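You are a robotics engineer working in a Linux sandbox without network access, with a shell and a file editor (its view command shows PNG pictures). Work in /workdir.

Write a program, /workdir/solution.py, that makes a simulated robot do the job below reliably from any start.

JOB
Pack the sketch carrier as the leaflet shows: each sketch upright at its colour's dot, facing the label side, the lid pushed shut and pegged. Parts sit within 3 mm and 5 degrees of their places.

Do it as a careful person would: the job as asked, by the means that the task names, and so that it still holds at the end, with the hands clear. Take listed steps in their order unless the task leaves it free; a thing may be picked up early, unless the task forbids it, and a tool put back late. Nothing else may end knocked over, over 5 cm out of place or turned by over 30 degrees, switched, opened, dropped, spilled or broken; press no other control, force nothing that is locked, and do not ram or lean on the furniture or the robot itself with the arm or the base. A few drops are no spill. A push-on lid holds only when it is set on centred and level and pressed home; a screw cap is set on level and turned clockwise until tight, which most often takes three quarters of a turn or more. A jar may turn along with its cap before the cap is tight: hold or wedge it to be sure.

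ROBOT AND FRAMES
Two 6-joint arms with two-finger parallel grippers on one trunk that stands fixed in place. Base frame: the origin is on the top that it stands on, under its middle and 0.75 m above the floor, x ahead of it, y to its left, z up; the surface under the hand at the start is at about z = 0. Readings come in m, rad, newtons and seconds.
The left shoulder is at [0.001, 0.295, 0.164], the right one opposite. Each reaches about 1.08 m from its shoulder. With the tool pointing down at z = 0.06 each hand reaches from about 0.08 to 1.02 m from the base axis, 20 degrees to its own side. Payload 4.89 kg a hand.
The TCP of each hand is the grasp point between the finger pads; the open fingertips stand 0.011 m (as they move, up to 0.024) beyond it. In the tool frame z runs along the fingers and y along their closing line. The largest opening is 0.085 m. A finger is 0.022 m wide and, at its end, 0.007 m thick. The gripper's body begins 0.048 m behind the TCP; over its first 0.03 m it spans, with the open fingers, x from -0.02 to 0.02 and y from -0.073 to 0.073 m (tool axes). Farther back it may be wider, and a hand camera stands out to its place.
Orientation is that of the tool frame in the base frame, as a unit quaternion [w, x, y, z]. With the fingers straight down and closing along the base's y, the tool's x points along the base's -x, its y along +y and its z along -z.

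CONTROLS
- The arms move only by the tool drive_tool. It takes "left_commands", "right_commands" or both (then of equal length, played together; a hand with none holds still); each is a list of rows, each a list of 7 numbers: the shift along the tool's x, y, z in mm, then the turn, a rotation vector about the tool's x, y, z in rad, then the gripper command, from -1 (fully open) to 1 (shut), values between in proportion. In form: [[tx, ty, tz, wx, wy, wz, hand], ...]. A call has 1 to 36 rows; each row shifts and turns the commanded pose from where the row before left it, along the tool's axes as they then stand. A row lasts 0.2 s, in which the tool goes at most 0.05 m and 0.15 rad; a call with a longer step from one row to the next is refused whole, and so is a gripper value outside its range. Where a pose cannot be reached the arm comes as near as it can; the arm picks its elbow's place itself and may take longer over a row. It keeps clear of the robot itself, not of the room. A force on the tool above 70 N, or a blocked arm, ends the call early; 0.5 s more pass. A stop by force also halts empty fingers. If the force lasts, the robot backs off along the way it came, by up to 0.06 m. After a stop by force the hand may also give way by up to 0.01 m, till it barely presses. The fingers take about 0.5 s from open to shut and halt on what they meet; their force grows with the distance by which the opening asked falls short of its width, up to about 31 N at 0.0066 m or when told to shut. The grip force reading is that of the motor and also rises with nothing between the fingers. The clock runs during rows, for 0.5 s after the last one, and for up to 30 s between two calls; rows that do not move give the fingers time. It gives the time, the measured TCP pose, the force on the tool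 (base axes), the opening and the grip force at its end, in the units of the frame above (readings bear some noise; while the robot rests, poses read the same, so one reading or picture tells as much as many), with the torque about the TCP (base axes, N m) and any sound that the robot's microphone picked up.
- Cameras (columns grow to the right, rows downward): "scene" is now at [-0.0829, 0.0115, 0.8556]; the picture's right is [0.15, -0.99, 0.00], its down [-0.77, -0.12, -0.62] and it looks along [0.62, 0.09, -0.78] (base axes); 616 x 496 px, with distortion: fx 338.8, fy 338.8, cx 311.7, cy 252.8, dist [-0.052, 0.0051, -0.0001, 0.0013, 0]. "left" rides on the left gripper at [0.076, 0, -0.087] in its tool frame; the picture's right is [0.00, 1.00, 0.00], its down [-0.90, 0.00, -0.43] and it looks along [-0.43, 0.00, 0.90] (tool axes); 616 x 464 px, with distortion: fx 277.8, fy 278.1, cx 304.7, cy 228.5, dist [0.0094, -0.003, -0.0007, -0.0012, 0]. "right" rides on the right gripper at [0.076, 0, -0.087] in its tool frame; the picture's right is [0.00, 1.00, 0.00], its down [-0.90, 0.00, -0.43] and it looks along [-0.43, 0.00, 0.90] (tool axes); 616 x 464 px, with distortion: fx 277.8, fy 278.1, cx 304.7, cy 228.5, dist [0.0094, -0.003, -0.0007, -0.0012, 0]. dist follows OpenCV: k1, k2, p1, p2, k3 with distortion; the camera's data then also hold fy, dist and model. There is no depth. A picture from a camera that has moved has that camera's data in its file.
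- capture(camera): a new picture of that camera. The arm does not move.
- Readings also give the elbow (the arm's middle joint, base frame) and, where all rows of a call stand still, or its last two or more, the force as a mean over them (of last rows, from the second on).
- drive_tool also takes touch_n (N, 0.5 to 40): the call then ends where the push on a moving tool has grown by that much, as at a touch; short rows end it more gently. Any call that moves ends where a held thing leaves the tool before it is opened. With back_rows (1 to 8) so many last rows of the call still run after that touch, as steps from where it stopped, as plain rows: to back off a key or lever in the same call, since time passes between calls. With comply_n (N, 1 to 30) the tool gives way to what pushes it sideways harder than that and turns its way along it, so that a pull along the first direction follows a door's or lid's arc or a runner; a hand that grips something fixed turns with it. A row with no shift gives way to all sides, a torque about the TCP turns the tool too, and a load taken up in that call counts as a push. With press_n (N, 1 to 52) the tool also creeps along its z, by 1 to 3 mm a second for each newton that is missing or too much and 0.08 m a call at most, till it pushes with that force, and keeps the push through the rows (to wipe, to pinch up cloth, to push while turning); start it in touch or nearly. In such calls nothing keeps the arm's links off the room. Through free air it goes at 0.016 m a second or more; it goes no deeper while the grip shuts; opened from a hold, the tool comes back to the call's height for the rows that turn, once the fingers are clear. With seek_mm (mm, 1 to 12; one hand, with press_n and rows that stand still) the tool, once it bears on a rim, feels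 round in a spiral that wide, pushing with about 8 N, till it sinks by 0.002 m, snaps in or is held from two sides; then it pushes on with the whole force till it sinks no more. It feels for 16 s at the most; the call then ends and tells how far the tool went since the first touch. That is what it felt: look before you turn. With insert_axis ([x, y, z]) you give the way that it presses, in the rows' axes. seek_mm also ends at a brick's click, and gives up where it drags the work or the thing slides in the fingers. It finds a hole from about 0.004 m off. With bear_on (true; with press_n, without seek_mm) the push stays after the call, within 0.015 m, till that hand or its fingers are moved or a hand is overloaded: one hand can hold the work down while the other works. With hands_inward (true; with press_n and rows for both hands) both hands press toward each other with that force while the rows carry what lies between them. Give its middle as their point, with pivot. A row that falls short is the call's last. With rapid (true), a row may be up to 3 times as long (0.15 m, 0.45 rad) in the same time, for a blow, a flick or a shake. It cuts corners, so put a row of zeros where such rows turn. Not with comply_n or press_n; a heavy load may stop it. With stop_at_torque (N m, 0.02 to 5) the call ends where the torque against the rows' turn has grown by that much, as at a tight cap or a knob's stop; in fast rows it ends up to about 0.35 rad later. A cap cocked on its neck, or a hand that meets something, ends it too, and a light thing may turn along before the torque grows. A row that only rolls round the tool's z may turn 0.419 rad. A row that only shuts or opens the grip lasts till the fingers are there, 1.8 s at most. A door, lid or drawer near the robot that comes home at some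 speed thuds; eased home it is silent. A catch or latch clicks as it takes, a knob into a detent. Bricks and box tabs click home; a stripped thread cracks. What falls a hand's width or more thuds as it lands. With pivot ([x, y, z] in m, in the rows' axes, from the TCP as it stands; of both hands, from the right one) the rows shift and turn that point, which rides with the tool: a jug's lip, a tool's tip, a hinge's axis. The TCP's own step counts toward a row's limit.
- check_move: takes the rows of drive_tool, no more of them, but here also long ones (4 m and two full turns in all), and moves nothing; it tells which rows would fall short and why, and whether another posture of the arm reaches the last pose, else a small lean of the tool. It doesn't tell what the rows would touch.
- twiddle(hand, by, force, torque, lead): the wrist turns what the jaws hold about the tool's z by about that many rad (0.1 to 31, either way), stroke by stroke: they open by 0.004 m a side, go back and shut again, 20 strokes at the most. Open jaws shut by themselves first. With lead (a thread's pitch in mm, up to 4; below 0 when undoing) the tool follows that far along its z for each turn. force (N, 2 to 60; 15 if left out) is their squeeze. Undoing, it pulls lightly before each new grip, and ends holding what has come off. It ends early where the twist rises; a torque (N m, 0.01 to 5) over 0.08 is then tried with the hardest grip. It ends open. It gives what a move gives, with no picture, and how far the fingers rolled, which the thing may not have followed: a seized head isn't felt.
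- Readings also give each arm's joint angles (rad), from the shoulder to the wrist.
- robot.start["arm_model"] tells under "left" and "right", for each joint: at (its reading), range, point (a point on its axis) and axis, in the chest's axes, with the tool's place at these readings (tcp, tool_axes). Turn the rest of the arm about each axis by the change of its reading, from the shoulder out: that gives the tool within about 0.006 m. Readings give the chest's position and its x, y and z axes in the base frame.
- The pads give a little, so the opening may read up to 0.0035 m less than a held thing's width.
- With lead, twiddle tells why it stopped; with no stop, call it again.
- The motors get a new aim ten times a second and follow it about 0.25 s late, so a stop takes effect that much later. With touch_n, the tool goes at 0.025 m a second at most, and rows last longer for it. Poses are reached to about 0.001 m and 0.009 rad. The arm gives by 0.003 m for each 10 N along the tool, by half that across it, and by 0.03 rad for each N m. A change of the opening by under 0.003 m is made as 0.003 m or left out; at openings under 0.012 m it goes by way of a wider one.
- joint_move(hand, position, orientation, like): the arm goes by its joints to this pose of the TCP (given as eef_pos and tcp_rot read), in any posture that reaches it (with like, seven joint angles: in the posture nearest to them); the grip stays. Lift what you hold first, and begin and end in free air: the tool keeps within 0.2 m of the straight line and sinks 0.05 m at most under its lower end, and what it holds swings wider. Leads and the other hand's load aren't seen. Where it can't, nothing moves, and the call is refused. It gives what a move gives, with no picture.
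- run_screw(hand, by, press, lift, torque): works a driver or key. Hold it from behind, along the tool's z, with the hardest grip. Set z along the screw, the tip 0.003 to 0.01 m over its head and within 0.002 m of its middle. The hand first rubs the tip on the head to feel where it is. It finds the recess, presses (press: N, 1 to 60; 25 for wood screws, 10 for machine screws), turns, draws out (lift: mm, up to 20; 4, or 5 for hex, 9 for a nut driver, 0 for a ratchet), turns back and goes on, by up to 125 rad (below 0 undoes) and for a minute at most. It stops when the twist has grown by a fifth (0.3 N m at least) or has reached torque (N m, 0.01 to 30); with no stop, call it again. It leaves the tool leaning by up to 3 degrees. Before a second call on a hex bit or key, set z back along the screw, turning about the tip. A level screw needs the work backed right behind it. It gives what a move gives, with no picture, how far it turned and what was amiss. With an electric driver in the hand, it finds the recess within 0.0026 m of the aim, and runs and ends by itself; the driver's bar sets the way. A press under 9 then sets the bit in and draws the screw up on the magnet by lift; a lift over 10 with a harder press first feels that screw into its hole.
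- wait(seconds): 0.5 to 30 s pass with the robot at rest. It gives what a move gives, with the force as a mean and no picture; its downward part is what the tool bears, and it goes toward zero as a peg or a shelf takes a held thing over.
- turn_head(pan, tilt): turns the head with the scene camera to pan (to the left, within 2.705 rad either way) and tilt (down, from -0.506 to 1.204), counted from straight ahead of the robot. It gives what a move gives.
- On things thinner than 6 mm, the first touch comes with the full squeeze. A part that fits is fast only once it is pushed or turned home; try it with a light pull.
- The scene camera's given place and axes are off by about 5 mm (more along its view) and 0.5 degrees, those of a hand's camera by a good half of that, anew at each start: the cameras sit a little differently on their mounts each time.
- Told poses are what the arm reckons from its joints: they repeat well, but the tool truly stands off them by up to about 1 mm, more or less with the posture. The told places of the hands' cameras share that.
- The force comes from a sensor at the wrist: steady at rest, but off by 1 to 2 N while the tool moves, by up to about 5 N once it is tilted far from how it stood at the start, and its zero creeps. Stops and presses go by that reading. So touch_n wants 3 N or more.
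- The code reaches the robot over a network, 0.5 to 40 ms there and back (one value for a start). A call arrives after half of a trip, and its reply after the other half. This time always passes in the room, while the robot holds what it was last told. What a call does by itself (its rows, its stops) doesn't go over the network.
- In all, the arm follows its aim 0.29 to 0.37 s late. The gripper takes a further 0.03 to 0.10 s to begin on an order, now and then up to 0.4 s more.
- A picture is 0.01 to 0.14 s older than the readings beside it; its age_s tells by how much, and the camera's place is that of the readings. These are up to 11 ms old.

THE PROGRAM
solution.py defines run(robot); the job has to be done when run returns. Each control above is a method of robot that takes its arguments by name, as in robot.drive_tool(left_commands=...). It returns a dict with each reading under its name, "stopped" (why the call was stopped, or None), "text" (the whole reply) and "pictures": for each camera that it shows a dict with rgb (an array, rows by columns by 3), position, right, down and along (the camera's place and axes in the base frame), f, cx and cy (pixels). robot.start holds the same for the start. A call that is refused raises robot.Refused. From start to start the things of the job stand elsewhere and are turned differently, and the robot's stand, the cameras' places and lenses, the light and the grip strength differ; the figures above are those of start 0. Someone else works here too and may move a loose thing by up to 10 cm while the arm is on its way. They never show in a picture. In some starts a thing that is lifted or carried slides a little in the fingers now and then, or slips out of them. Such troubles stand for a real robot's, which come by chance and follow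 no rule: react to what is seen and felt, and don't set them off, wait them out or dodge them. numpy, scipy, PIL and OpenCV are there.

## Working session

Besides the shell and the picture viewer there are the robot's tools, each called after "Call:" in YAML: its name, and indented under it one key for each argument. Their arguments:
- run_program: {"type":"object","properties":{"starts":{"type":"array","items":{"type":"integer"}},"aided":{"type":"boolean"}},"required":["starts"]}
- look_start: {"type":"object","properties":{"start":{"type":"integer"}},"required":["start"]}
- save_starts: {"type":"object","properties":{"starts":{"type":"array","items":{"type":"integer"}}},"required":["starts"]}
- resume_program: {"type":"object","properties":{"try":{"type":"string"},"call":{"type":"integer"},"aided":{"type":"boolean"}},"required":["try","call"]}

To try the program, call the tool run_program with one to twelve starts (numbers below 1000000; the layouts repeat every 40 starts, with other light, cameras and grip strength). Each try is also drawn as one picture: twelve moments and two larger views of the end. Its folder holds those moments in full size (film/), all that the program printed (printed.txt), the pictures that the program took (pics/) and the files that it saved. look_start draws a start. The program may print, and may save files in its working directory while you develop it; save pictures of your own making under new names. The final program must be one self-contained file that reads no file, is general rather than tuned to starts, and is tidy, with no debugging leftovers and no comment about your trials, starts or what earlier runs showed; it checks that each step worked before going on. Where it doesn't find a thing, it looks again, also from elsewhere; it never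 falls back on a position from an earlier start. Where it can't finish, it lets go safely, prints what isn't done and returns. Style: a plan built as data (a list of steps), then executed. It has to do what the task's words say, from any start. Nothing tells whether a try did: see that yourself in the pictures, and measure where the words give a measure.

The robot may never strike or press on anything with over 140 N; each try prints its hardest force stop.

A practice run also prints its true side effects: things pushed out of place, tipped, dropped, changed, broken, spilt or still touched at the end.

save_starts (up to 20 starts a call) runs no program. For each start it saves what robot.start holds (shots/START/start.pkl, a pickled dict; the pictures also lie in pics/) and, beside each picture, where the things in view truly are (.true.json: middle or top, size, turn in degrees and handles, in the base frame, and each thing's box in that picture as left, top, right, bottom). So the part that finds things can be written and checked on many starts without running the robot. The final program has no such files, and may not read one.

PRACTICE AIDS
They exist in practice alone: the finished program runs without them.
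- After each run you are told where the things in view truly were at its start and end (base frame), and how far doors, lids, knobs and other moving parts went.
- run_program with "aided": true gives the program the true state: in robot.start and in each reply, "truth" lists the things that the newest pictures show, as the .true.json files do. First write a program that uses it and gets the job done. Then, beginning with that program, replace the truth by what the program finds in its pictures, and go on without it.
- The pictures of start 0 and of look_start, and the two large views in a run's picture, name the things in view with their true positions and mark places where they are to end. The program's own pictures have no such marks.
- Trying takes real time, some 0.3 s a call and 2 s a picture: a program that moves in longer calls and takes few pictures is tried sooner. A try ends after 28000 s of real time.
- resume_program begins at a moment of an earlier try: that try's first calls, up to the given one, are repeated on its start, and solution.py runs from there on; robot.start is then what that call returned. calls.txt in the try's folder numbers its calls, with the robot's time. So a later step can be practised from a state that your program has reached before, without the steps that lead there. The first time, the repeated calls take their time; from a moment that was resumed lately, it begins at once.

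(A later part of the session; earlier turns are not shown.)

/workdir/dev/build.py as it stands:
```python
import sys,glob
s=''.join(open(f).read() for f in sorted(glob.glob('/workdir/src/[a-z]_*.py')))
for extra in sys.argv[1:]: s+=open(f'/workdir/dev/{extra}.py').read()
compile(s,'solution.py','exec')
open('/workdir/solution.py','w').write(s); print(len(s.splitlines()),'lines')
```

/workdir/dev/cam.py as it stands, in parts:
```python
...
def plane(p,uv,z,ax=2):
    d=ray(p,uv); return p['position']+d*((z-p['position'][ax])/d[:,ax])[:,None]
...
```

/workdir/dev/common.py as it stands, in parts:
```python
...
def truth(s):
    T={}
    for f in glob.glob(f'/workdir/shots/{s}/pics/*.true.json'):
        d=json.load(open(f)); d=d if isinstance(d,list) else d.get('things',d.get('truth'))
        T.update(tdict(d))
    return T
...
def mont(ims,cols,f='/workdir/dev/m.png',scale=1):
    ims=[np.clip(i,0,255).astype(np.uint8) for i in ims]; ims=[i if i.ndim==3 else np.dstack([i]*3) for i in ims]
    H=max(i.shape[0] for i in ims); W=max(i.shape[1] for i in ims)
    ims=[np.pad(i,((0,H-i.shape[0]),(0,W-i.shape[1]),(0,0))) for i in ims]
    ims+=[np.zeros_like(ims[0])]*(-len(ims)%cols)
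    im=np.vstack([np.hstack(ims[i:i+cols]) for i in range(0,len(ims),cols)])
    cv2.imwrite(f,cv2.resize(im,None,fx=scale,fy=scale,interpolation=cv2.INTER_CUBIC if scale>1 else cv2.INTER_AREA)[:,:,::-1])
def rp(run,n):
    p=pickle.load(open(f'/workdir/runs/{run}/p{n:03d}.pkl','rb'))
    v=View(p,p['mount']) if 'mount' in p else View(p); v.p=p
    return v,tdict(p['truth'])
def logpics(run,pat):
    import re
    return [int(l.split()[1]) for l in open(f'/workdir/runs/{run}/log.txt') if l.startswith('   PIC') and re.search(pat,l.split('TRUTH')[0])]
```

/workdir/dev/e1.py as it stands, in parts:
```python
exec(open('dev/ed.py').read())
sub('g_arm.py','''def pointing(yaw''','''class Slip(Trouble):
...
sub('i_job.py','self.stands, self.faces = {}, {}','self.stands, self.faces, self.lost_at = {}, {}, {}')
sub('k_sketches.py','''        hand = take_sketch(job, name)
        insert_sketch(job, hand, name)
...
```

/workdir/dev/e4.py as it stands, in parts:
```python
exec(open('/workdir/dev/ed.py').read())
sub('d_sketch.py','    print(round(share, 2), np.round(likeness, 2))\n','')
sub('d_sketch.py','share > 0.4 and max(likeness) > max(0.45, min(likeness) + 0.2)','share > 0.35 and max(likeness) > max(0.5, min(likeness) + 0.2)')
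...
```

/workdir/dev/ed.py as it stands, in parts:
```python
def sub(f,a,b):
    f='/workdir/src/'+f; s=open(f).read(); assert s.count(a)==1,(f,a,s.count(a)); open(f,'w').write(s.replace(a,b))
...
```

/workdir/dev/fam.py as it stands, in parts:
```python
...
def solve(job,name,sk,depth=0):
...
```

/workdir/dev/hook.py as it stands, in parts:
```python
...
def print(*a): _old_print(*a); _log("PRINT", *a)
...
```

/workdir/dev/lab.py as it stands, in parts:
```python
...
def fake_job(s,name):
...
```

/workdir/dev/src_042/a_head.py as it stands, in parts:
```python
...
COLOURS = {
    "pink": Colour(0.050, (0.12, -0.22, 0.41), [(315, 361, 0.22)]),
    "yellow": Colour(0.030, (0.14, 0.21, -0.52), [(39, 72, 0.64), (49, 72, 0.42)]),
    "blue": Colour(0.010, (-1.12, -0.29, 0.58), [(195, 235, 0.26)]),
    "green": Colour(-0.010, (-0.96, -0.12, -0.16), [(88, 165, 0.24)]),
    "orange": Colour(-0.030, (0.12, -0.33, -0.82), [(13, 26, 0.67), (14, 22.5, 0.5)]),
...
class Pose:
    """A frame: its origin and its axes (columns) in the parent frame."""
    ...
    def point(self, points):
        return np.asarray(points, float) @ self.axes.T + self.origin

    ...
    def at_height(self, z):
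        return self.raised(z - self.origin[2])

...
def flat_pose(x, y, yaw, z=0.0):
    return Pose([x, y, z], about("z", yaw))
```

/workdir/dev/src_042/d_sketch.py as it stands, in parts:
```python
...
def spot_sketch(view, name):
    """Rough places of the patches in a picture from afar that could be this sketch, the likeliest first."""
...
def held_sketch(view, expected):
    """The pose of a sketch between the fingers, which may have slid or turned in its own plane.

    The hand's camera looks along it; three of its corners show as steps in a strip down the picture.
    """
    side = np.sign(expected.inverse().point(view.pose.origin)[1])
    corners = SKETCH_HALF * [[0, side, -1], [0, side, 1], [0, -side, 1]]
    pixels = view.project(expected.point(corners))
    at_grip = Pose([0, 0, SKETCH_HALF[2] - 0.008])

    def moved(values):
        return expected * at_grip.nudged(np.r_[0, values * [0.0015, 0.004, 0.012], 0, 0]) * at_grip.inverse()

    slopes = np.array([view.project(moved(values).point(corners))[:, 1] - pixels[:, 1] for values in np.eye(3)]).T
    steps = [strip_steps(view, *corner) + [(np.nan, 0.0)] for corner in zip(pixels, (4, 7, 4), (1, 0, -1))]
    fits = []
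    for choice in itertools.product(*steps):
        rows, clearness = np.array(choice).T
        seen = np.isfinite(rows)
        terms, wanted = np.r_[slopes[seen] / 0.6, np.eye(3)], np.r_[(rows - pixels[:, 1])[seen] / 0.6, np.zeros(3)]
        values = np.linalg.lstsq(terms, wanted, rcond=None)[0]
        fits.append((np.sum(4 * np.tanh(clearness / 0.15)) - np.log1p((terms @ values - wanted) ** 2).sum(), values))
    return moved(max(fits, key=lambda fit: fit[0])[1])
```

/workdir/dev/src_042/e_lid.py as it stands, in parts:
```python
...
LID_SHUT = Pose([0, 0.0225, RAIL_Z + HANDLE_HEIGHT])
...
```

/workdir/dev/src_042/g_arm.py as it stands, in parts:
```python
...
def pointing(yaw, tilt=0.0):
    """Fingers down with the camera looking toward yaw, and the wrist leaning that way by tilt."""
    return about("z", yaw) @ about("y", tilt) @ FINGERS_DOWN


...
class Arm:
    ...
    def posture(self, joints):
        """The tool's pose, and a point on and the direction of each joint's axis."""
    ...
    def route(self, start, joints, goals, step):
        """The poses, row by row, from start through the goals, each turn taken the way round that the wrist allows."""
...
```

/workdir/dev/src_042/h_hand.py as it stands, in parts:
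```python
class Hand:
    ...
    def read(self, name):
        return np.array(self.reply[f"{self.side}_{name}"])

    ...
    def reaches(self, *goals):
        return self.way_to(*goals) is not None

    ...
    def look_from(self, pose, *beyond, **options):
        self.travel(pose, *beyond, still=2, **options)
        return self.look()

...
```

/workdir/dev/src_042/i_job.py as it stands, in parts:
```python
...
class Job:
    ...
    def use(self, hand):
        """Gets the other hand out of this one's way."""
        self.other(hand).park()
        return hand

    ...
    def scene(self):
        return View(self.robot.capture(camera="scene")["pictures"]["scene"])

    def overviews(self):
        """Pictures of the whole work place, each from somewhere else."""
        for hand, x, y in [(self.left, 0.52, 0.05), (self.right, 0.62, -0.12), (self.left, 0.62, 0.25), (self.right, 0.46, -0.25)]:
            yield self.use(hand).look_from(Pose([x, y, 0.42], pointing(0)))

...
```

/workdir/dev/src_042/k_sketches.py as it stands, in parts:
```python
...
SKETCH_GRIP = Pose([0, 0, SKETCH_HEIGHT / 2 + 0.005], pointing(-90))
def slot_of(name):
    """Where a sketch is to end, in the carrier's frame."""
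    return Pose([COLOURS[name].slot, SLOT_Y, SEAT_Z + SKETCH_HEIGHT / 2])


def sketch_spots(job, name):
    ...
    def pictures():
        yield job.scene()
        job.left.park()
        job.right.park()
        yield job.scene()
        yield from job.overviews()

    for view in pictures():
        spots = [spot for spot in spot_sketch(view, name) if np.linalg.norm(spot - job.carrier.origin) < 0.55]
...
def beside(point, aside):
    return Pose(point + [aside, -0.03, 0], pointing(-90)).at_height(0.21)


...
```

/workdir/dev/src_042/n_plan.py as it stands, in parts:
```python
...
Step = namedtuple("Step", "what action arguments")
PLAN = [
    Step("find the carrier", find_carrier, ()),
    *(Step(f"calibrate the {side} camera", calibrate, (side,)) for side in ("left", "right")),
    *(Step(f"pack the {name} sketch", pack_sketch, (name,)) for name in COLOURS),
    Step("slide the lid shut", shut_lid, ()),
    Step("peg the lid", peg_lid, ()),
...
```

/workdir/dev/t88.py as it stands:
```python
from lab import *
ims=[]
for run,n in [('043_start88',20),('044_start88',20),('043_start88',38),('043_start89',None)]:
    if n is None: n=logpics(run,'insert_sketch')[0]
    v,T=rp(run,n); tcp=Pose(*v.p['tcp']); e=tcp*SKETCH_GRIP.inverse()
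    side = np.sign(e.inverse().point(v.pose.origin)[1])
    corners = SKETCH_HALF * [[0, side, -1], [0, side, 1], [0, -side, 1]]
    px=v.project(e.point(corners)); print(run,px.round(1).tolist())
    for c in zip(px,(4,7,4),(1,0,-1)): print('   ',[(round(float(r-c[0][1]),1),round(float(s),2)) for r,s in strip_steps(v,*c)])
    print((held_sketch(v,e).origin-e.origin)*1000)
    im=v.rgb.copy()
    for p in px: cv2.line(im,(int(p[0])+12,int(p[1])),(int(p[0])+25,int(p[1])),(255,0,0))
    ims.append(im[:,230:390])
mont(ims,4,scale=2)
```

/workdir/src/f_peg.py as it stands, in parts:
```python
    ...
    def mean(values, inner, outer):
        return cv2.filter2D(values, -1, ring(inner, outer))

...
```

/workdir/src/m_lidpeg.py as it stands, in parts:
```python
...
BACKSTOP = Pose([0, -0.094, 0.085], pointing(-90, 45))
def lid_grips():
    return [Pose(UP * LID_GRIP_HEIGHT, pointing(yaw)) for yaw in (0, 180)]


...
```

View /workdir/dev/m.png

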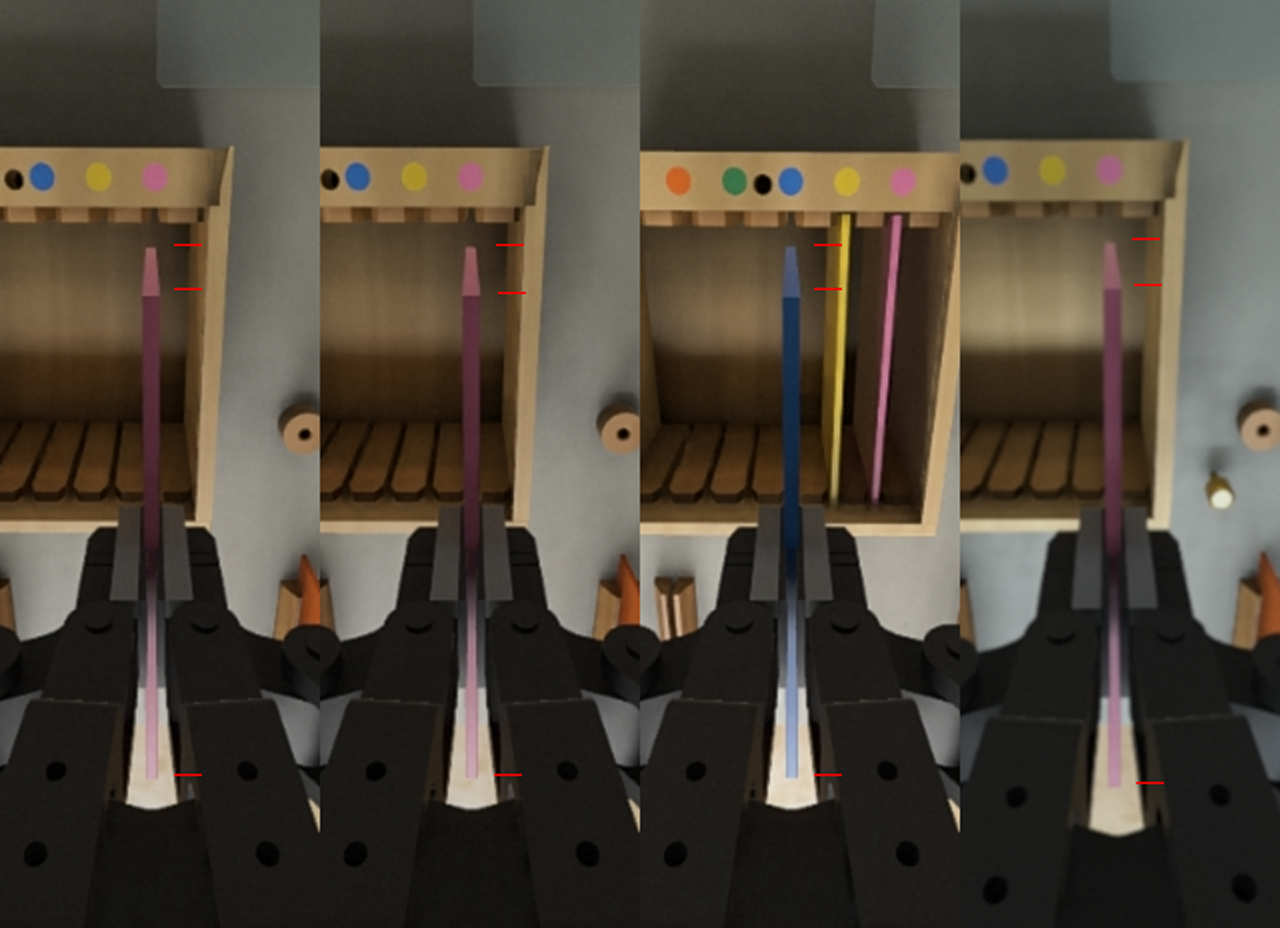

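```bash
cd /workdir; cat > /tmp/e.py <<'E'
exec(open('dev/ed.py').read())
sub('d_sketch.py',"""        fits.append((np.sum(4 * np.tanh(clearness / 0.15)) - np.log1p((terms @ values - wanted) ** 2).sum(), values))
""","""        doubt = np.log1p((terms @ values - wanted) ** 2).sum() + 3 * max(0, values[1] - 1)
        fits.append((np.sum(4 * np.tanh(clearness / 0.15)) - doubt, values))
""")
sub('d_sketch.py',"which may have slid or turned in its own plane.","which may have turned in its own plane or slid, though hardly upward.")
sub('k_sketches.py',"""        yield job.scene()
        yield from job.overviews()
""","""        yield job.scene()
        for hand, ahead in itertools.product((job.left, job.right), (-0.18, 0.24)):
            pose = Pose(job.carrier.origin + [ahead, 0.06 + 0.29 * hand.outward, 0.34], pointing(-90))
            if job.use(hand).reaches(pose):
                yield hand.look_from(pose, opening=0.015)
        yield from job.overviews()
""")
E
python3 /tmp/e.py; cat > dev/exp_spot.py <<'E'


def spot_test(job):
    views = [job.scene()]
    for hand, ahead in itertools.product((job.left, job.right), (-0.18, 0.24)):
        pose = Pose(job.carrier.origin + [ahead, 0.06 + 0.29 * hand.outward, 0.34], pointing(-90))
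        if job.use(hand).reaches(pose):
            views.append(hand.look_from(pose, opening=0.015))
        else:
            print("no reach", hand.side, ahead)
PLAN[1:] = [Step("spot", spot_test, ()), PLAN[-1]]
E
python3 dev/build.py hook exp_spot; cd dev; python3 t88.py | grep -v '^ '
```

```text
2132 lines
043_start88 [[305.3, 122.2], [305.5, 144.3], [305.3, 388.0]]
[ 0.   -0.92 -0.8 ]
044_start88 [[306.4, 122.6], [307.4, 146.3], [305.6, 387.9]]
[-0.   -0.38 -0.63]
043_start88 [[305.0, 122.4], [305.2, 144.6], [305.0, 387.9]]
[ 0.01 -0.55  0.32]
043_start89 [[304.8, 119.5], [305.4, 142.4], [306.2, 391.6]]
[ 0.   -0.55  0.75]
```

Call:
run_program:
  starts: [88,80,3,6,21,23]
  aided: true

```text
start 88: the program ran to its end; ended at 26 s after 29 calls; force stops 0; side effects: none; picture: runs/045_start88/film.png
truly, at the start (base frame, m): pink sea sketch middle [0.511, -0.32, 0.056], turned 90.0 degrees; yellow sea sketch middle [0.401, 0.255, 0.056], turned 90.0 degrees; blue sea sketch middle [0.401, -0.32, 0.056], turned 90.0 degrees; green sea sketch middle [0.511, 0.255, 0.056], turned 90.0 degrees; orange sea sketch middle [0.621, -0.32, 0.056], turned 90.0 degrees; purple sea sketch middle [0.621, 0.255, 0.056], turned 90.0 degrees; sliding lid middle [0.588, 0.086, 0.023], turned 90.0 degrees; locking peg middle [0.67, -0.159, 0.016], turned -56.0 degrees; sketch carrier leaflet middle [0.186, -0.064, 0.133], turned 88.0 degrees; sketch carrier middle [0.465, -0.094, 0.065], turned 90.0 degrees; sketch carrier work board middle [0.5, -0.05, 0.015], turned 90.0 degrees
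truly, at the end (base frame, m): pink sea sketch middle [0.511, -0.32, 0.056], turned 90.0 degrees; yellow sea sketch middle [0.401, 0.255, 0.056], turned 90.0 degrees; blue sea sketch middle [0.401, -0.32, 0.056], turned 90.0 degrees; green sea sketch middle [0.511, 0.255, 0.056], turned 90.0 degrees; orange sea sketch middle [0.621, -0.32, 0.056], turned 90.0 degrees; purple sea sketch middle [0.621, 0.255, 0.056], turned 90.0 degrees; sliding lid middle [0.588, 0.086, 0.023], turned 90.0 degrees; locking peg middle [0.67, -0.159, 0.016], turned -56.0 degrees; sketch carrier middle [0.465, -0.094, 0.065], turned 90.0 degrees; sketch carrier leaflet middle [0.2, -0.067, 0.133], turned 91.0 degrees
The carrier is packed, shut and pegged.

start 80: the program ran to its end; ended at 27 s after 29 calls; force stops 0; side effects: none; picture: runs/045_start80/film.png
truly, at the start (base frame, m): pink sea sketch middle [0.561, -0.22, 0.056], turned 90.0 degrees; yellow sea sketch middle [0.451, 0.355, 0.056], turned 90.0 degrees; blue sea sketch middle [0.451, -0.22, 0.056], turned 90.0 degrees; green sea sketch middle [0.561, 0.355, 0.056], turned 90.0 degrees; orange sea sketch middle [0.671, -0.22, 0.056], turned 90.0 degrees; purple sea sketch middle [0.671, 0.355, 0.056], turned 90.0 degrees; sliding lid middle [0.638, 0.186, 0.023], turned 90.0 degrees; locking peg middle [0.62, -0.08, 0.027], turned 16.0 degrees; sketch carrier middle [0.515, 0.006, 0.065], turned 90.0 degrees; sketch carrier work board middle [0.55, 0.05, 0.015], turned 90.0 degrees; sketch carrier leaflet middle [0.232, -0.02, 0.133], turned 101.0 degrees
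truly, at the end (base frame, m): pink sea sketch middle [0.561, -0.22, 0.056], turned 90.0 degrees; yellow sea sketch middle [0.451, 0.355, 0.056], turned 90.0 degrees; blue sea sketch middle [0.451, -0.22, 0.056], turned 90.0 degrees; green sea sketch middle [0.561, 0.355, 0.056], turned 90.0 degrees; orange sea sketch middle [0.671, -0.22, 0.056], turned 90.0 degrees; purple sea sketch middle [0.671, 0.355, 0.056], turned 90.0 degrees; sliding lid middle [0.638, 0.186, 0.023], turned 90.0 degrees
The carrier is packed, shut and pegged.

start 3: the program ran to its end; ended at 27 s after 29 calls; force stops 0; side effects: none; picture: runs/045_start3/film.png
truly, at the start (base frame, m): pink sea sketch middle [0.561, -0.22, 0.056], turned 90.0 degrees; yellow sea sketch middle [0.451, 0.355, 0.056], turned 90.0 degrees; blue sea sketch middle [0.451, -0.22, 0.056], turned 90.0 degrees; green sea sketch middle [0.561, 0.355, 0.056], turned 90.0 degrees; orange sea sketch middle [0.671, -0.22, 0.056], turned 90.0 degrees; purple sea sketch middle [0.671, 0.355, 0.056], turned 90.0 degrees; sliding lid middle [0.638, 0.186, 0.023], turned 90.0 degrees; locking peg middle [0.653, -0.124, 0.027], turned 125.0 degrees; sketch carrier middle [0.515, 0.006, 0.065], turned 90.0 degrees; sketch carrier work board middle [0.55, 0.05, 0.015], turned 90.0 degrees; sketch carrier leaflet middle [0.245, -0.01, 0.133], turned 94.0 degrees
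truly, at the end (base frame, m): pink sea sketch middle [0.561, -0.22, 0.056], turned 90.0 degrees; yellow sea sketch middle [0.451, 0.355, 0.056], turned 90.0 degrees; blue sea sketch middle [0.451, -0.22, 0.056], turned 90.0 degrees; green sea sketch middle [0.561, 0.355, 0.056], turned 90.0 degrees; orange sea sketch middle [0.671, -0.22, 0.056], turned 90.0 degrees; purple sea sketch middle [0.671, 0.355, 0.056], turned 90.0 degrees; sliding lid middle [0.638, 0.186, 0.023], turned 90.0 degrees
The carrier is packed, shut and pegged.

start 6: the program ran to its end; ended at 28 s after 29 calls; force stops 0; side effects: none; picture: runs/045_start6/film.png
truly, at the start (base frame, m): pink sea sketch middle [0.561, -0.22, 0.056], turned 90.0 degrees; yellow sea sketch middle [0.451, 0.355, 0.056], turned 90.0 degrees; blue sea sketch middle [0.451, -0.22, 0.056], turned 90.0 degrees; green sea sketch middle [0.561, 0.355, 0.056], turned 90.0 degrees; orange sea sketch middle [0.671, -0.22, 0.056], turned 90.0 degrees; purple sea sketch middle [0.671, 0.355, 0.056], turned 90.0 degrees; sliding lid middle [0.673, 0.2, 0.023], turned 2.0 degrees; locking peg middle [0.618, -0.034, 0.027], turned -103.0 degrees; sketch carrier middle [0.515, 0.006, 0.065], turned 90.0 degrees; sketch carrier work board middle [0.55, 0.05, 0.015], turned 90.0 degrees; sketch carrier leaflet middle [0.216, 0.048, 0.133], turned 85.0 degrees
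truly, at the end (base frame, m): pink sea sketch middle [0.561, -0.22, 0.056], turned 90.0 degrees; yellow sea sketch middle [0.451, 0.355, 0.056], turned 90.0 degrees; blue sea sketch middle [0.451, -0.22, 0.056], turned 90.0 degrees; green sea sketch middle [0.561, 0.355, 0.056], turned 90.0 degrees; orange sea sketch middle [0.671, -0.22, 0.056], turned 90.0 degrees; purple sea sketch middle [0.671, 0.355, 0.056], turned 90.0 degrees; sliding lid middle [0.673, 0.2, 0.023], turned 2.0 degrees; sketch carrier leaflet middle [0.216, 0.048, 0.133], turned 85.0 degrees
The carrier is packed, shut and pegged.

start 21: the program ran to its end; ended at 26 s after 29 calls; force stops 0; side effects: none; picture: runs/045_start21/film.png
truly, at the start (base frame, m): pink sea sketch middle [0.511, -0.27, 0.056], turned 90.0 degrees; yellow sea sketch middle [0.401, 0.305, 0.056], turned 90.0 degrees; blue sea sketch middle [0.401, -0.27, 0.056], turned 90.0 degrees; green sea sketch middle [0.511, 0.305, 0.056], turned 90.0 degrees; orange sea sketch middle [0.621, -0.27, 0.056], turned 90.0 degrees; purple sea sketch middle [0.621, 0.305, 0.056], turned 90.0 degrees; sliding lid middle [0.588, 0.136, 0.023], turned 90.0 degrees; locking peg middle [0.541, -0.182, 0.027], turned -162.0 degrees; sketch carrier middle [0.465, -0.044, 0.065], turned 90.0 degrees; sketch carrier work board middle [0.5, 0.0, 0.015], turned 90.0 degrees; sketch carrier leaflet middle [0.195, 0.099, 0.133], turned 91.0 degrees
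truly, at the end (base frame, m): pink sea sketch middle [0.511, -0.27, 0.056], turned 90.0 degrees; yellow sea sketch middle [0.401, 0.305, 0.056], turned 90.0 degrees; blue sea sketch middle [0.401, -0.27, 0.056], turned 90.0 degrees; green sea sketch middle [0.511, 0.305, 0.056], turned 90.0 degrees; orange sea sketch middle [0.621, -0.27, 0.056], turned 90.0 degrees; purple sea sketch middle [0.621, 0.305, 0.056], turned 90.0 degrees; sliding lid middle [0.588, 0.136, 0.023], turned 90.0 degrees; locking peg middle [0.541, -0.182, 0.027], turned -162.0 degrees; sketch carrier leaflet middle [0.202, 0.1, 0.133], turned 89.0 degrees
The carrier is packed, shut and pegged.

start 23: the program ran to its end; ended at 27 s after 29 calls; force stops 0; side effects: none; picture: runs/045_start23/film.png
truly, at the start (base frame, m): pink sea sketch middle [0.611, -0.32, 0.056], turned 90.0 degrees; yellow sea sketch middle [0.501, 0.255, 0.056], turned 90.0 degrees; blue sea sketch middle [0.501, -0.32, 0.056], turned 90.0 degrees; green sea sketch middle [0.611, 0.255, 0.056], turned 90.0 degrees; orange sea sketch middle [0.721, -0.32, 0.056], turned 90.0 degrees; purple sea sketch middle [0.721, 0.255, 0.056], turned 90.0 degrees; sliding lid middle [0.688, 0.086, 0.023], turned 90.0 degrees; locking peg middle [0.731, -0.138, 0.027], turned 146.0 degrees; sketch carrier middle [0.565, -0.094, 0.065], turned 90.0 degrees; sketch carrier work board middle [0.6, -0.05, 0.015], turned 90.0 degrees; sketch carrier leaflet middle [0.274, -0.048, 0.133], turned 85.0 degrees
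truly, at the end (base frame, m): pink sea sketch middle [0.611, -0.32, 0.056], turned 90.0 degrees; yellow sea sketch middle [0.501, 0.255, 0.056], turned 90.0 degrees; blue sea sketch middle [0.501, -0.32, 0.056], turned 90.0 degrees; green sea sketch middle [0.611, 0.255, 0.056], turned 90.0 degrees; orange sea sketch middle [0.721, -0.32, 0.056], turned 90.0 degrees; purple sea sketch middle [0.721, 0.255, 0.056], turned 90.0 degrees; sliding lid middle [0.688, 0.086, 0.023], turned 90.0 degrees; sketch carrier leaflet middle [0.274, -0.048, 0.133], turned 85.0 degrees
The carrier is packed, shut and pegged.
```

```bash
cd /workdir/dev; cat > tspot.py <<'E'
from common import *
ims=[]
for s in (88,80,3,6,21,23):
    run=f'045_start{s}'; ns=logpics(run,'spot_test'); T={}
    for n in ns: T.update(rp(run,n)[1])
    out=[]
    for n in ns:
        v,_=rp(run,n); r=''
        for name in COLOURS:
            sp=spot_sketch(v,name)[:2]; d=[np.linalg.norm((p-T[name]['centre'])[:2]) for p in sp]
            r+= '.' if not sp else ('O' if d[0]<0.03 else 'o' if min(d)<0.03 else 'x')
        out.append(r)
        if s==88: ims.append(v.rgb)
    print(s,out)
mont(ims,3,scale=0.7)
E
python3 tspot.py; grep -n "leaflet" ../runs/045_start88/log.txt | sed 's/TRUTH.*leaflet/leaflet/' | cut -c1-120; cat leaf2.py
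```

```text
88 ['o.OOo.', '.OxO.O', '.O.O.O', 'O.O.O.', 'O.O...']
80 ['OOOOOO', '.O.O.O', '.O.O.O', 'O.O.O.', 'O.O.O.']
3 ['OOOOOO', '.OxO.O', '.O.O.O', 'O.O.O.', 'O.O...']
6 ['OOOOOO', '.O.O.O', '.O.O..', 'O.O.O.', 'O.x...']
21 ['OOOOOO', '.OxO.O', '.O.O.O', 'O.O.O.', 'O.O...']
23 ['OOOOOO', '.O.O.O', '.O.O.O', 'O.O.O.', 'O.O...']
4:   PIC 1 left find_carrier/overviews leaflet [186. -64. 133.] y88.0 t0
from lab import *
import re
print({k:v for k,v in truth(8)['leaflet'].items() if k!='box'})
job=fake_job(8,'pink')
for s in (91,88,84,80):
    L=open(f'/workdir/runs/044_start{s}/log.txt').read().split('\n'); first=None; rows=[]; last=''
    for l in L:
        if l.startswith('LEAF') and first is None:
            first=[float(x) for x in re.findall(r'-?\d+\.?\d*',l)[:4]]
        if re.match(r' *\d+\.\d [lr] ',l): last=l
        if l.startswith('JOINTS') and first:
            w=l.split(); h=getattr(job,w[1]); j=np.array(w[2:],float)[h.arm.used]
            _,P,A=h.arm.posture(j); ua=P[2]-P[1]
            if not rows: print(P[1],P[2],A[1],ua@A[1])
            lf=flat_pose(first[0],first[1],first[3]-90)
            top=lf.point([[-0.04,y,0.266] for y in np.linspace(-0.19,0.19,40)])
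            axis=np.linspace(P[1],P[2]-A[1]*(ua@A[1]),60)
            rows.append((np.linalg.norm(axis[:,None]-top,axis=2).min(),last[:95],j[:2]))
    print(s,first)
    for d,l,j in sorted(rows,key=lambda r:r[0])[:9]: print('  %.0f'%(d*1000),l,j)
```

View /workdir/dev/m.png

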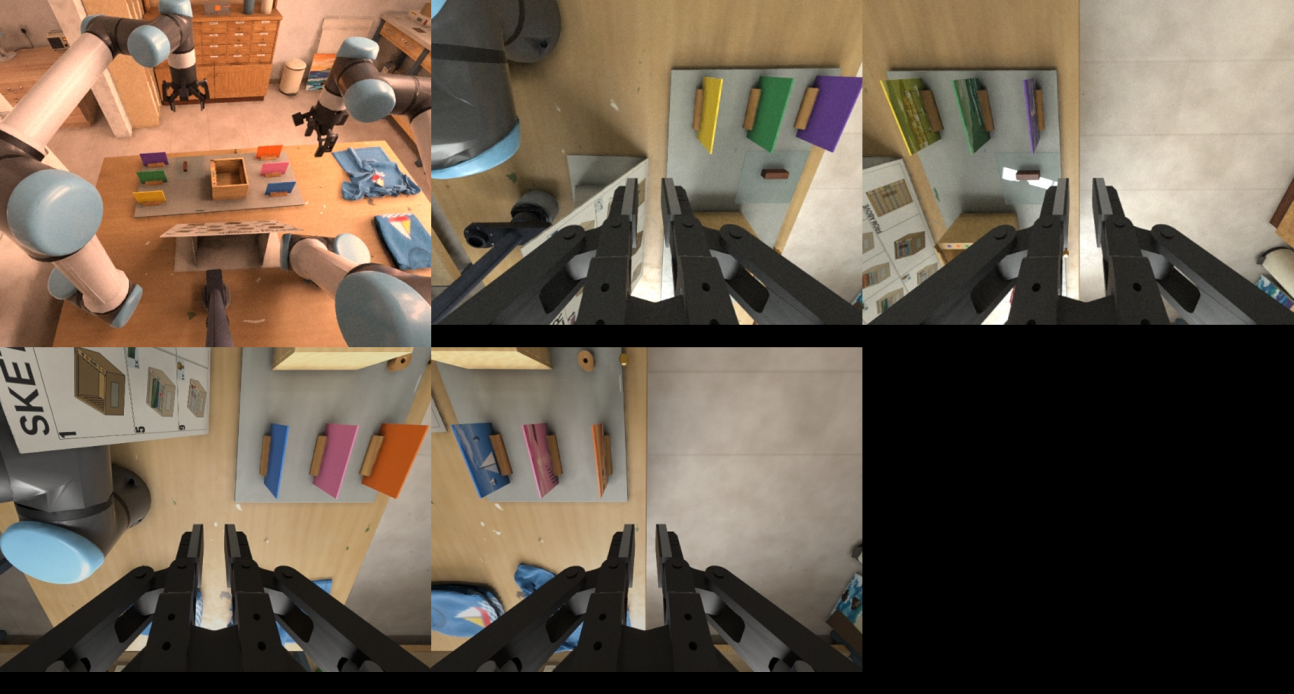

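```bash
cd /workdir; cat > /tmp/e.py <<'E'
exec(open('dev/ed.py').read())
sub('k_sketches.py',"""        for hand, ahead in itertools.product((job.left, job.right), (-0.18, 0.24)):
            pose = Pose(job.carrier.origin + [ahead, 0.06 + 0.29 * hand.outward, 0.34], pointing(-90))
""","""        for hand in (job.left, job.right):
            pose = Pose(job.carrier.origin + [-0.17, 0.06 + 0.29 * hand.outward, 0.34], pointing(-90))
""")
E
python3 /tmp/e.py; cd dev; ls ../shots | tr '\n' ' '; cat > leaf3.py <<'E'
from lab import *
def dist(job,h,lf,pose):
    h.aim=h.rest
    path=h.route([pose.at_height(0.3),pose])
    if path is None: return np.nan
    j=h.read('joint angles')[h.arm.used]
    for p in path: j=h.arm.solve(p,j)
    _,P,A=h.arm.posture(j); ua=P[2]-P[1]
    top=lf.point([[-0.04,y,0.266] for y in np.linspace(-0.19,0.19,40)])
    axis=np.linspace(P[1],P[2]-A[1]*(ua@A[1]),60)
    d=np.linalg.norm(axis[:,None]-top,axis=2)
    return d.min()*1000
R=[]
for s in sorted(int(x) for x in os.listdir('../shots')):
    T=truth(s)
    if 'leaflet' not in T or 'work board' not in T or 'lid' not in T: continue
    job=fake_job(s,'pink'); l=T['leaflet']; lf=flat_pose(l['centre'][0],l['centre'][1],l['yaw']-90)
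    o=job.stands['orange'].origin; h=job.right
    r=[dist(job,h,lf,p) for p in [beside(o,0.1),Pose(o+[0.024,0,0],pointing(180)).at_height(0.21),Pose(o,pointing(-90)).at_height(0.106),Pose(o,pointing(90)).at_height(0.106),beside(job.stands['pink'].origin,0.1),job.carrier*BACKSTOP,Pose([0.62,-0.12,0.42],pointing(0))]]
    R.append(r); print(s,np.round(r),np.round(np.array(l['centre'][:2])*1000),np.round(job.carrier.origin[:2]*1000))
print(np.nanmin(R,0),np.nanmedian(R,0),(np.array(R)<65).mean(0))
E
python3 leaf3.py
```

```text
0 1 10 11 12 13 14 15 16 17 19 2 20 21 22 23 24 25 26 27 28 29 3 30 31 32 33 34 35 36 37 38 39 4 5 6 7 8 9 0 [111.  nan 134. 134. 150. 150. 173.] [232. -20.] [518.   6.]
1 [278. 298. 294. 294. 313. 316. 339.] [319. 184.] [568.  56.]
2 [162.  nan 165. 165. 171. 170. 170.] [189.  66.] [468.   6.]
3 [112.  nan 131. 131. 147. 147. 168.] [245. -10.] [518.   6.]
5 [110.  nan 127. 127. 142. 141. 161.] [225.  -1.] [518.   6.]
6 [144.  nan 150. 150. 158. 158. 168.] [216.  48.] [518.   6.]
8 [40. nan 48. 48. 56. 53. 82.] [186. -64.] [468. -94.]
9 [137.  nan 161. 161. 177. 182. 219.] [303.   4.] [568. -44.]
10 [140.  nan 162. 162. 180. 184. 216.] [289.  25.] [568.   6.]
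11 [37. nan 44. 44. 52. 52. 87.] [214. -71.] [518. -94.]
12 [172.  nan 176. 176. 184. 184. 191.] [226.  73.] [518.   6.]
13 [107. 148. 143. 143. 165. 170. 207.] [307. -25.] [568.  56.]
14 [184.  nan 194. 194. 205. 205. 216.] [224.  86.] [518.   6.]
15 [130.  nan 135. 135. 144. 144. 154.] [224.  30.] [518.   6.]
17 [245.  nan 253. 253. 265. 265. 273.] [243. 146.] [518.   6.]
19 [109.  nan 123. 123. 136. 136. 154.] [247.  -1.] [518.   6.]
20 [ 73.  nan 104. 104. 119. 123. 178.] [ 287. -142.] [568. -94.]
21 [196.  nan 199. 199. 205. 204. 206.] [195.  99.] [468. -44.]
22 [195.  nan 201. 201. 211. 211. 219.] [227.  99.] [518.   6.]
23 [ 77.  nan  96.  96. 109. 113. 157.] [274. -48.] [568. -94.]
24 [100. 123. 120. 120. 137. 140. 169.] [274.   0.] [568.  56.]
25 [114.  nan 119. 119. 127. 127. 137.] [218.  14.] [518.   6.]
26 [200.  nan 207. 207. 216. 217. 227.] [243.  94.] [518. -44.]
27 [242. 255. 251. 251. 264. 262. 272.] [235. 152.] [518.  56.]
28 [147.  nan 168. 168. 185. 189. 220.] [291.  34.] [568.   6.]
29 [123.  nan 150. 150. 168. 173. 213.] [315. -21.] [568. -44.]
30 [ 96. 116. 111. 111. 127. 125. 142.] [239.  -7.] [518.  56.]
31 [105.  nan 123. 123. 137. 137. 164.] [215. -21.] [518. -44.]
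32 [ 78.  nan 106. 107. 121. 126. 179.] [292. -79.] [568. -94.]
34 [ 97.  nan 130. 130. 146. 151. 203.] [ 294. -117.] [568. -94.]
35 [100.  nan 115. 115. 127. 127. 160.] [232. -26.] [518. -94.]
36 [121.  nan 142. 142. 159. 163. 194.] [297.   5.] [568.   6.]
37 [103.  nan 121. 121. 134. 134. 161.] [225. -21.] [518. -44.]
38 [123.  nan 129. 129. 136. 135. 138.] [172.  31.] [468.   6.]
39 [ 91.  nan 101. 101. 111. 108. 116.] [185.  -7.] [468.   6.]
[ 37.32 116.44  44.18  44.19  51.97  51.95  81.56] [114.34 147.64 133.7  133.68 147.21 150.3  173.31] [0.06 0.   0.06 0.06 0.06 0.06 0.  ]
```

```bash
cd /workdir; ls runs/045_start21 runs/043_start88 | grep -v pkl; grep -n leaflet runs/045_start21/log.txt | sed 's/TRUTH.*leaflet/leaflet/' | cut -c1-120; cat runs/045_start21/log.txt | cut -c1-110; cat dev/exp_leaf.py
```

```text
runs/043_start88:
calls.txt
film
film.png
log.txt
pics
printed.txt
solution.py

runs/045_start21:
calls.txt
film
film.png
log.txt
pics
printed.txt
solution.py
10:   PIC 3 left spot_test leaflet [195.  99. 133.] y91.0 t0
15:   PIC 5 right spot_test leaflet [202. 100. 133.] y89.0 t0
===== find the carrier
   3.8 r find_carrier/overviews/park [ 360. -340.  380.] e[-0.3 -0.4 -0.2] r[-0.1 -0.2 -0.1] F[ 0.3 -0.5 -0.2]
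   5.8 l find_carrier/overviews [520.  50. 420.] e[-0.4  0.  -0.3] r[0. 0. 0.] F[-0.1  1.  -0.1] gap85.1  
   PIC 1 left find_carrier/overviews TRUTH pink [ 511. -270.   56.] y90.0 t2; yellow [401. 305.  56.] y90.0 t2
      fit_carrier 6 [467.2 -42.9   0. ] y-0.0 t-0.0,0.0
      find_lid [591.5 157.9  35. ] y1.4 t0.0,0.0
===== spot
   PIC 2 scene spot_test/scene TRUTH 
  10.9 l spot_test [287.2 307.1 340. ] e[-0.3  0.  -0.3] r[-0.1 -0.2  0.2] F[-0.6  0.   0.2] gap14.3  
   PIC 3 left spot_test TRUTH leaflet [195.  99. 133.] y91.0 t0
  14.5 l spot_test [707.2 307.1 340. ] e[-0.2 -0.2 -0.4] r[-0.2 -0.   0.1] F[-0.2  0.3  0.4] gap14.3  
   PIC 4 left spot_test TRUTH 
  17.3 l spot_test/park [360. 340. 380.] e[-0.3 -0.5 -0.3] r[-0.1 -0.1  0.1] F[ 0.1 -0.4 -0.2] gap14.3  
  19.9 r spot_test [ 287.2 -272.9  340. ] e[-0.4 -0.3  0.3] r[ 0.1  0.2 -0.2] F[-0.5  0.3  0.4] gap15.2  
   PIC 5 right spot_test TRUTH leaflet [202. 100. 133.] y89.0 t0
  23.5 r spot_test [ 707.2 -272.9  340. ] e[-0.  -0.1 -0.1] r[ 0.1  0.2 -0.2] F[-1.  -0.4 -0.2] gap15.2  
   PIC 6 right spot_test TRUTH 
===== take the hands away
  26.3 r clear_hands/clear/park [ 360. -340.  380.] e[-0.1 -0.1 -0.7] r[ 0.1  0.1 -0.2] F[ 0.   0.2 -0.2] gap1
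PRINT The carrier is packed, shut and pegged.

_LF = [None]
_m2 = Hand.move
def _move3(self, *goals, **k):
    j0 = self.read("joint angles")
    try:
        return _m2(self, *goals, **k)
    finally:
        t = [t for t in self.reply.get("truth") or [] if "leaflet" in t["name"]]
        if not t and np.abs(self.read("joint angles") - j0).max() > 0.05:
            t = [t for t in self.robot.r.capture(camera="scene").get("truth") or [] if "leaflet" in t["name"]]
        if t:
            now = (tuple(t[0]["centre"]), t[0].get("yaw"), t[0].get("tilt"))
            if now != _LF[0]: _log("LEAF", now, "joints", list(np.round(j0, 2)), "->", list(np.round(self.read("joint angles"), 2)), "elbow", self.read("elbow") * 1000)
            _LF[0] = now
        _log("JOINTS", self.side, *np.round(self.read("joint angles"), 3))
Hand.move = _move3
```

View /workdir/runs/045_start21/film.png

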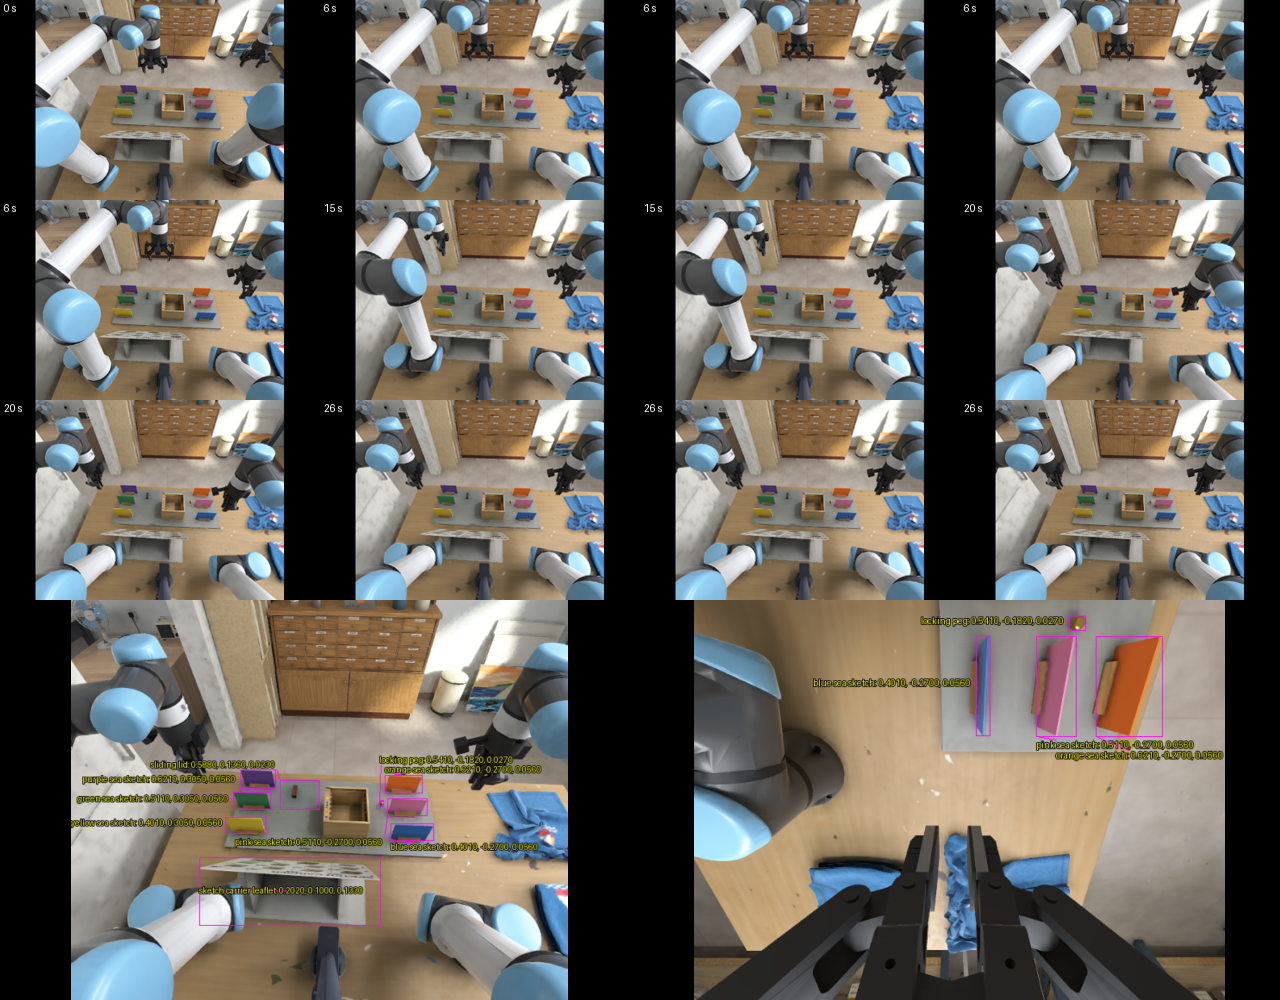

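```bash
cd /workdir/dev; cat > leaf3.py <<'E'
from lab import *
def dist(job,h,lf,pose):
    h.aim=h.rest
    path=h.route([pose.at_height(0.3),pose])
    if path is None: return np.nan
    j=h.read('joint angles')[h.arm.used]
    for p in path: j=h.arm.solve(p,j)
    _,P,A=h.arm.posture(j); ua=P[2]-P[1]
    top=lf.point([[-0.04,y,0.266] for y in np.linspace(-0.19,0.19,40)])
    axis=np.linspace(P[1],P[2]-A[1]*(ua@A[1]),60)
    d=np.linalg.norm(axis[:,None]-top,axis=2)
    return d.min()*1000
R=[]
if __name__=='__main__':
  for s in sorted(int(x) for x in os.listdir('../shots')):
    T=truth(s)
    if 'leaflet' not in T or 'work board' not in T or 'lid' not in T: continue
    job=fake_job(s,'pink'); l=T['leaflet']; lf=flat_pose(l['centre'][0],l['centre'][1],l['yaw']-90)
    o=job.stands['purple'].origin; h=job.left
    r=[dist(job,h,lf,p) for p in [beside(o,0.1),Pose(o+[0.024,0,0],pointing(180)).at_height(0.21),Pose(o,pointing(-90)).at_height(0.106),beside(job.stands['green'].origin,0.1),Pose(job.lid.origin,pointing(0)),job.carrier*slot_of('yellow')*SKETCH_GRIP,job.carrier*LID_SHUT*lid_grips()[0],Pose([0.52,0.05,0.42],pointing(0))]]
    R.append(r)
    if np.nanmin(r)<90: print(s,np.round(r),np.round(np.array(l['centre'][:2])*1000),l['yaw'],np.round(job.carrier.origin[:2]*1000))
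  print(np.nanmin(R,0),np.nanmedian(R,0),(np.array(R)<65).mean(0))
  for h in (job.left,job.right):
    j=h.read('joint angles')[h.arm.used]; _,P,A=h.arm.posture(j); print(h.side,j,'\n',P*1000,h.arm.limits.T)
E
python3 leaf3.py
```

```text
2 [ 57.  nan  65.  84.  78. 138. 153. 148.] [189.  66.] 84.0 [468.   6.]
6 [ 71.  nan  83. 100.  72. 144. 161. 174.] [216.  48.] 85.0 [518.   6.]
12 [ 74.  nan  89. 111. 119. 159. 176. 189.] [226.  73.] 82.0 [518.   6.]
14 [ 34.  nan  45.  64.  69. 116. 131. 142.] [224.  86.] 96.0 [518.   6.]
17 [ 53.  nan  66.  88.  82. 142. 156. 167.] [243. 146.] 95.0 [518.   6.]
21 [ 41.  nan  51.  73.  68. 121. 135. 129.] [195.  99.] 91.0 [468. -44.]
22 [ 52.  nan  66.  88.  82. 140. 155. 166.] [227.  99.] 89.0 [518.   6.]
26 [ 62.  nan  79. 101.  92. 145. 161. 172.] [243.  94.] 92.0 [518. -44.]
27 [ 44.  62.  54.  76.  73. 138. 152. 164.] [235. 152.] 93.0 [518.  56.]
38 [ 66.  nan  69.  74.  71. 110. 126. 121.] [172.  31.] 92.0 [468.   6.]
[ 33.69  61.57  45.5   64.2   67.54 110.19 125.91 121.19] [122.13 140.79 130.18 139.92 121.82 165.75 184.49 198.68] [0.2  0.03 0.11 0.03 0.   0.   0.   0.  ]
left [-0.19 -0.5   1.85  1.35  1.57 -1.76] 
 [[  60.    420.    164.  ]
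 [  85.43  284.4   164.  ]
 [-138.    375.7   537.62]
 [ 238.24  446.33  622.02]
 [ 261.69  321.52  622.02]
 [ 359.97  340.03  522.  ]] [[-2.97 -1.66  0.03 -1.15 -2.97 -3.05]
 [ 2.97  1.95  2.86  4.76  2.97  3.05]]
right [-0.19 -0.5   1.85  1.35  1.57  1.39] 
 [[  60.   -420.    164.  ]
 [  85.42 -284.34  164.  ]
 [-138.04 -375.79  537.51]
 [ 238.26 -446.32  621.73]
 [ 261.68 -321.43  621.73]
 [ 359.99 -339.84  521.72]] [[-2.97 -1.66  0.03 -1.15 -2.97 -3.05]
 [ 2.97  1.95  2.86  4.76  2.97  3.05]]
```

```bash
cd /workdir; python3 dev/build.py hook
```

```text
2121 lines
```

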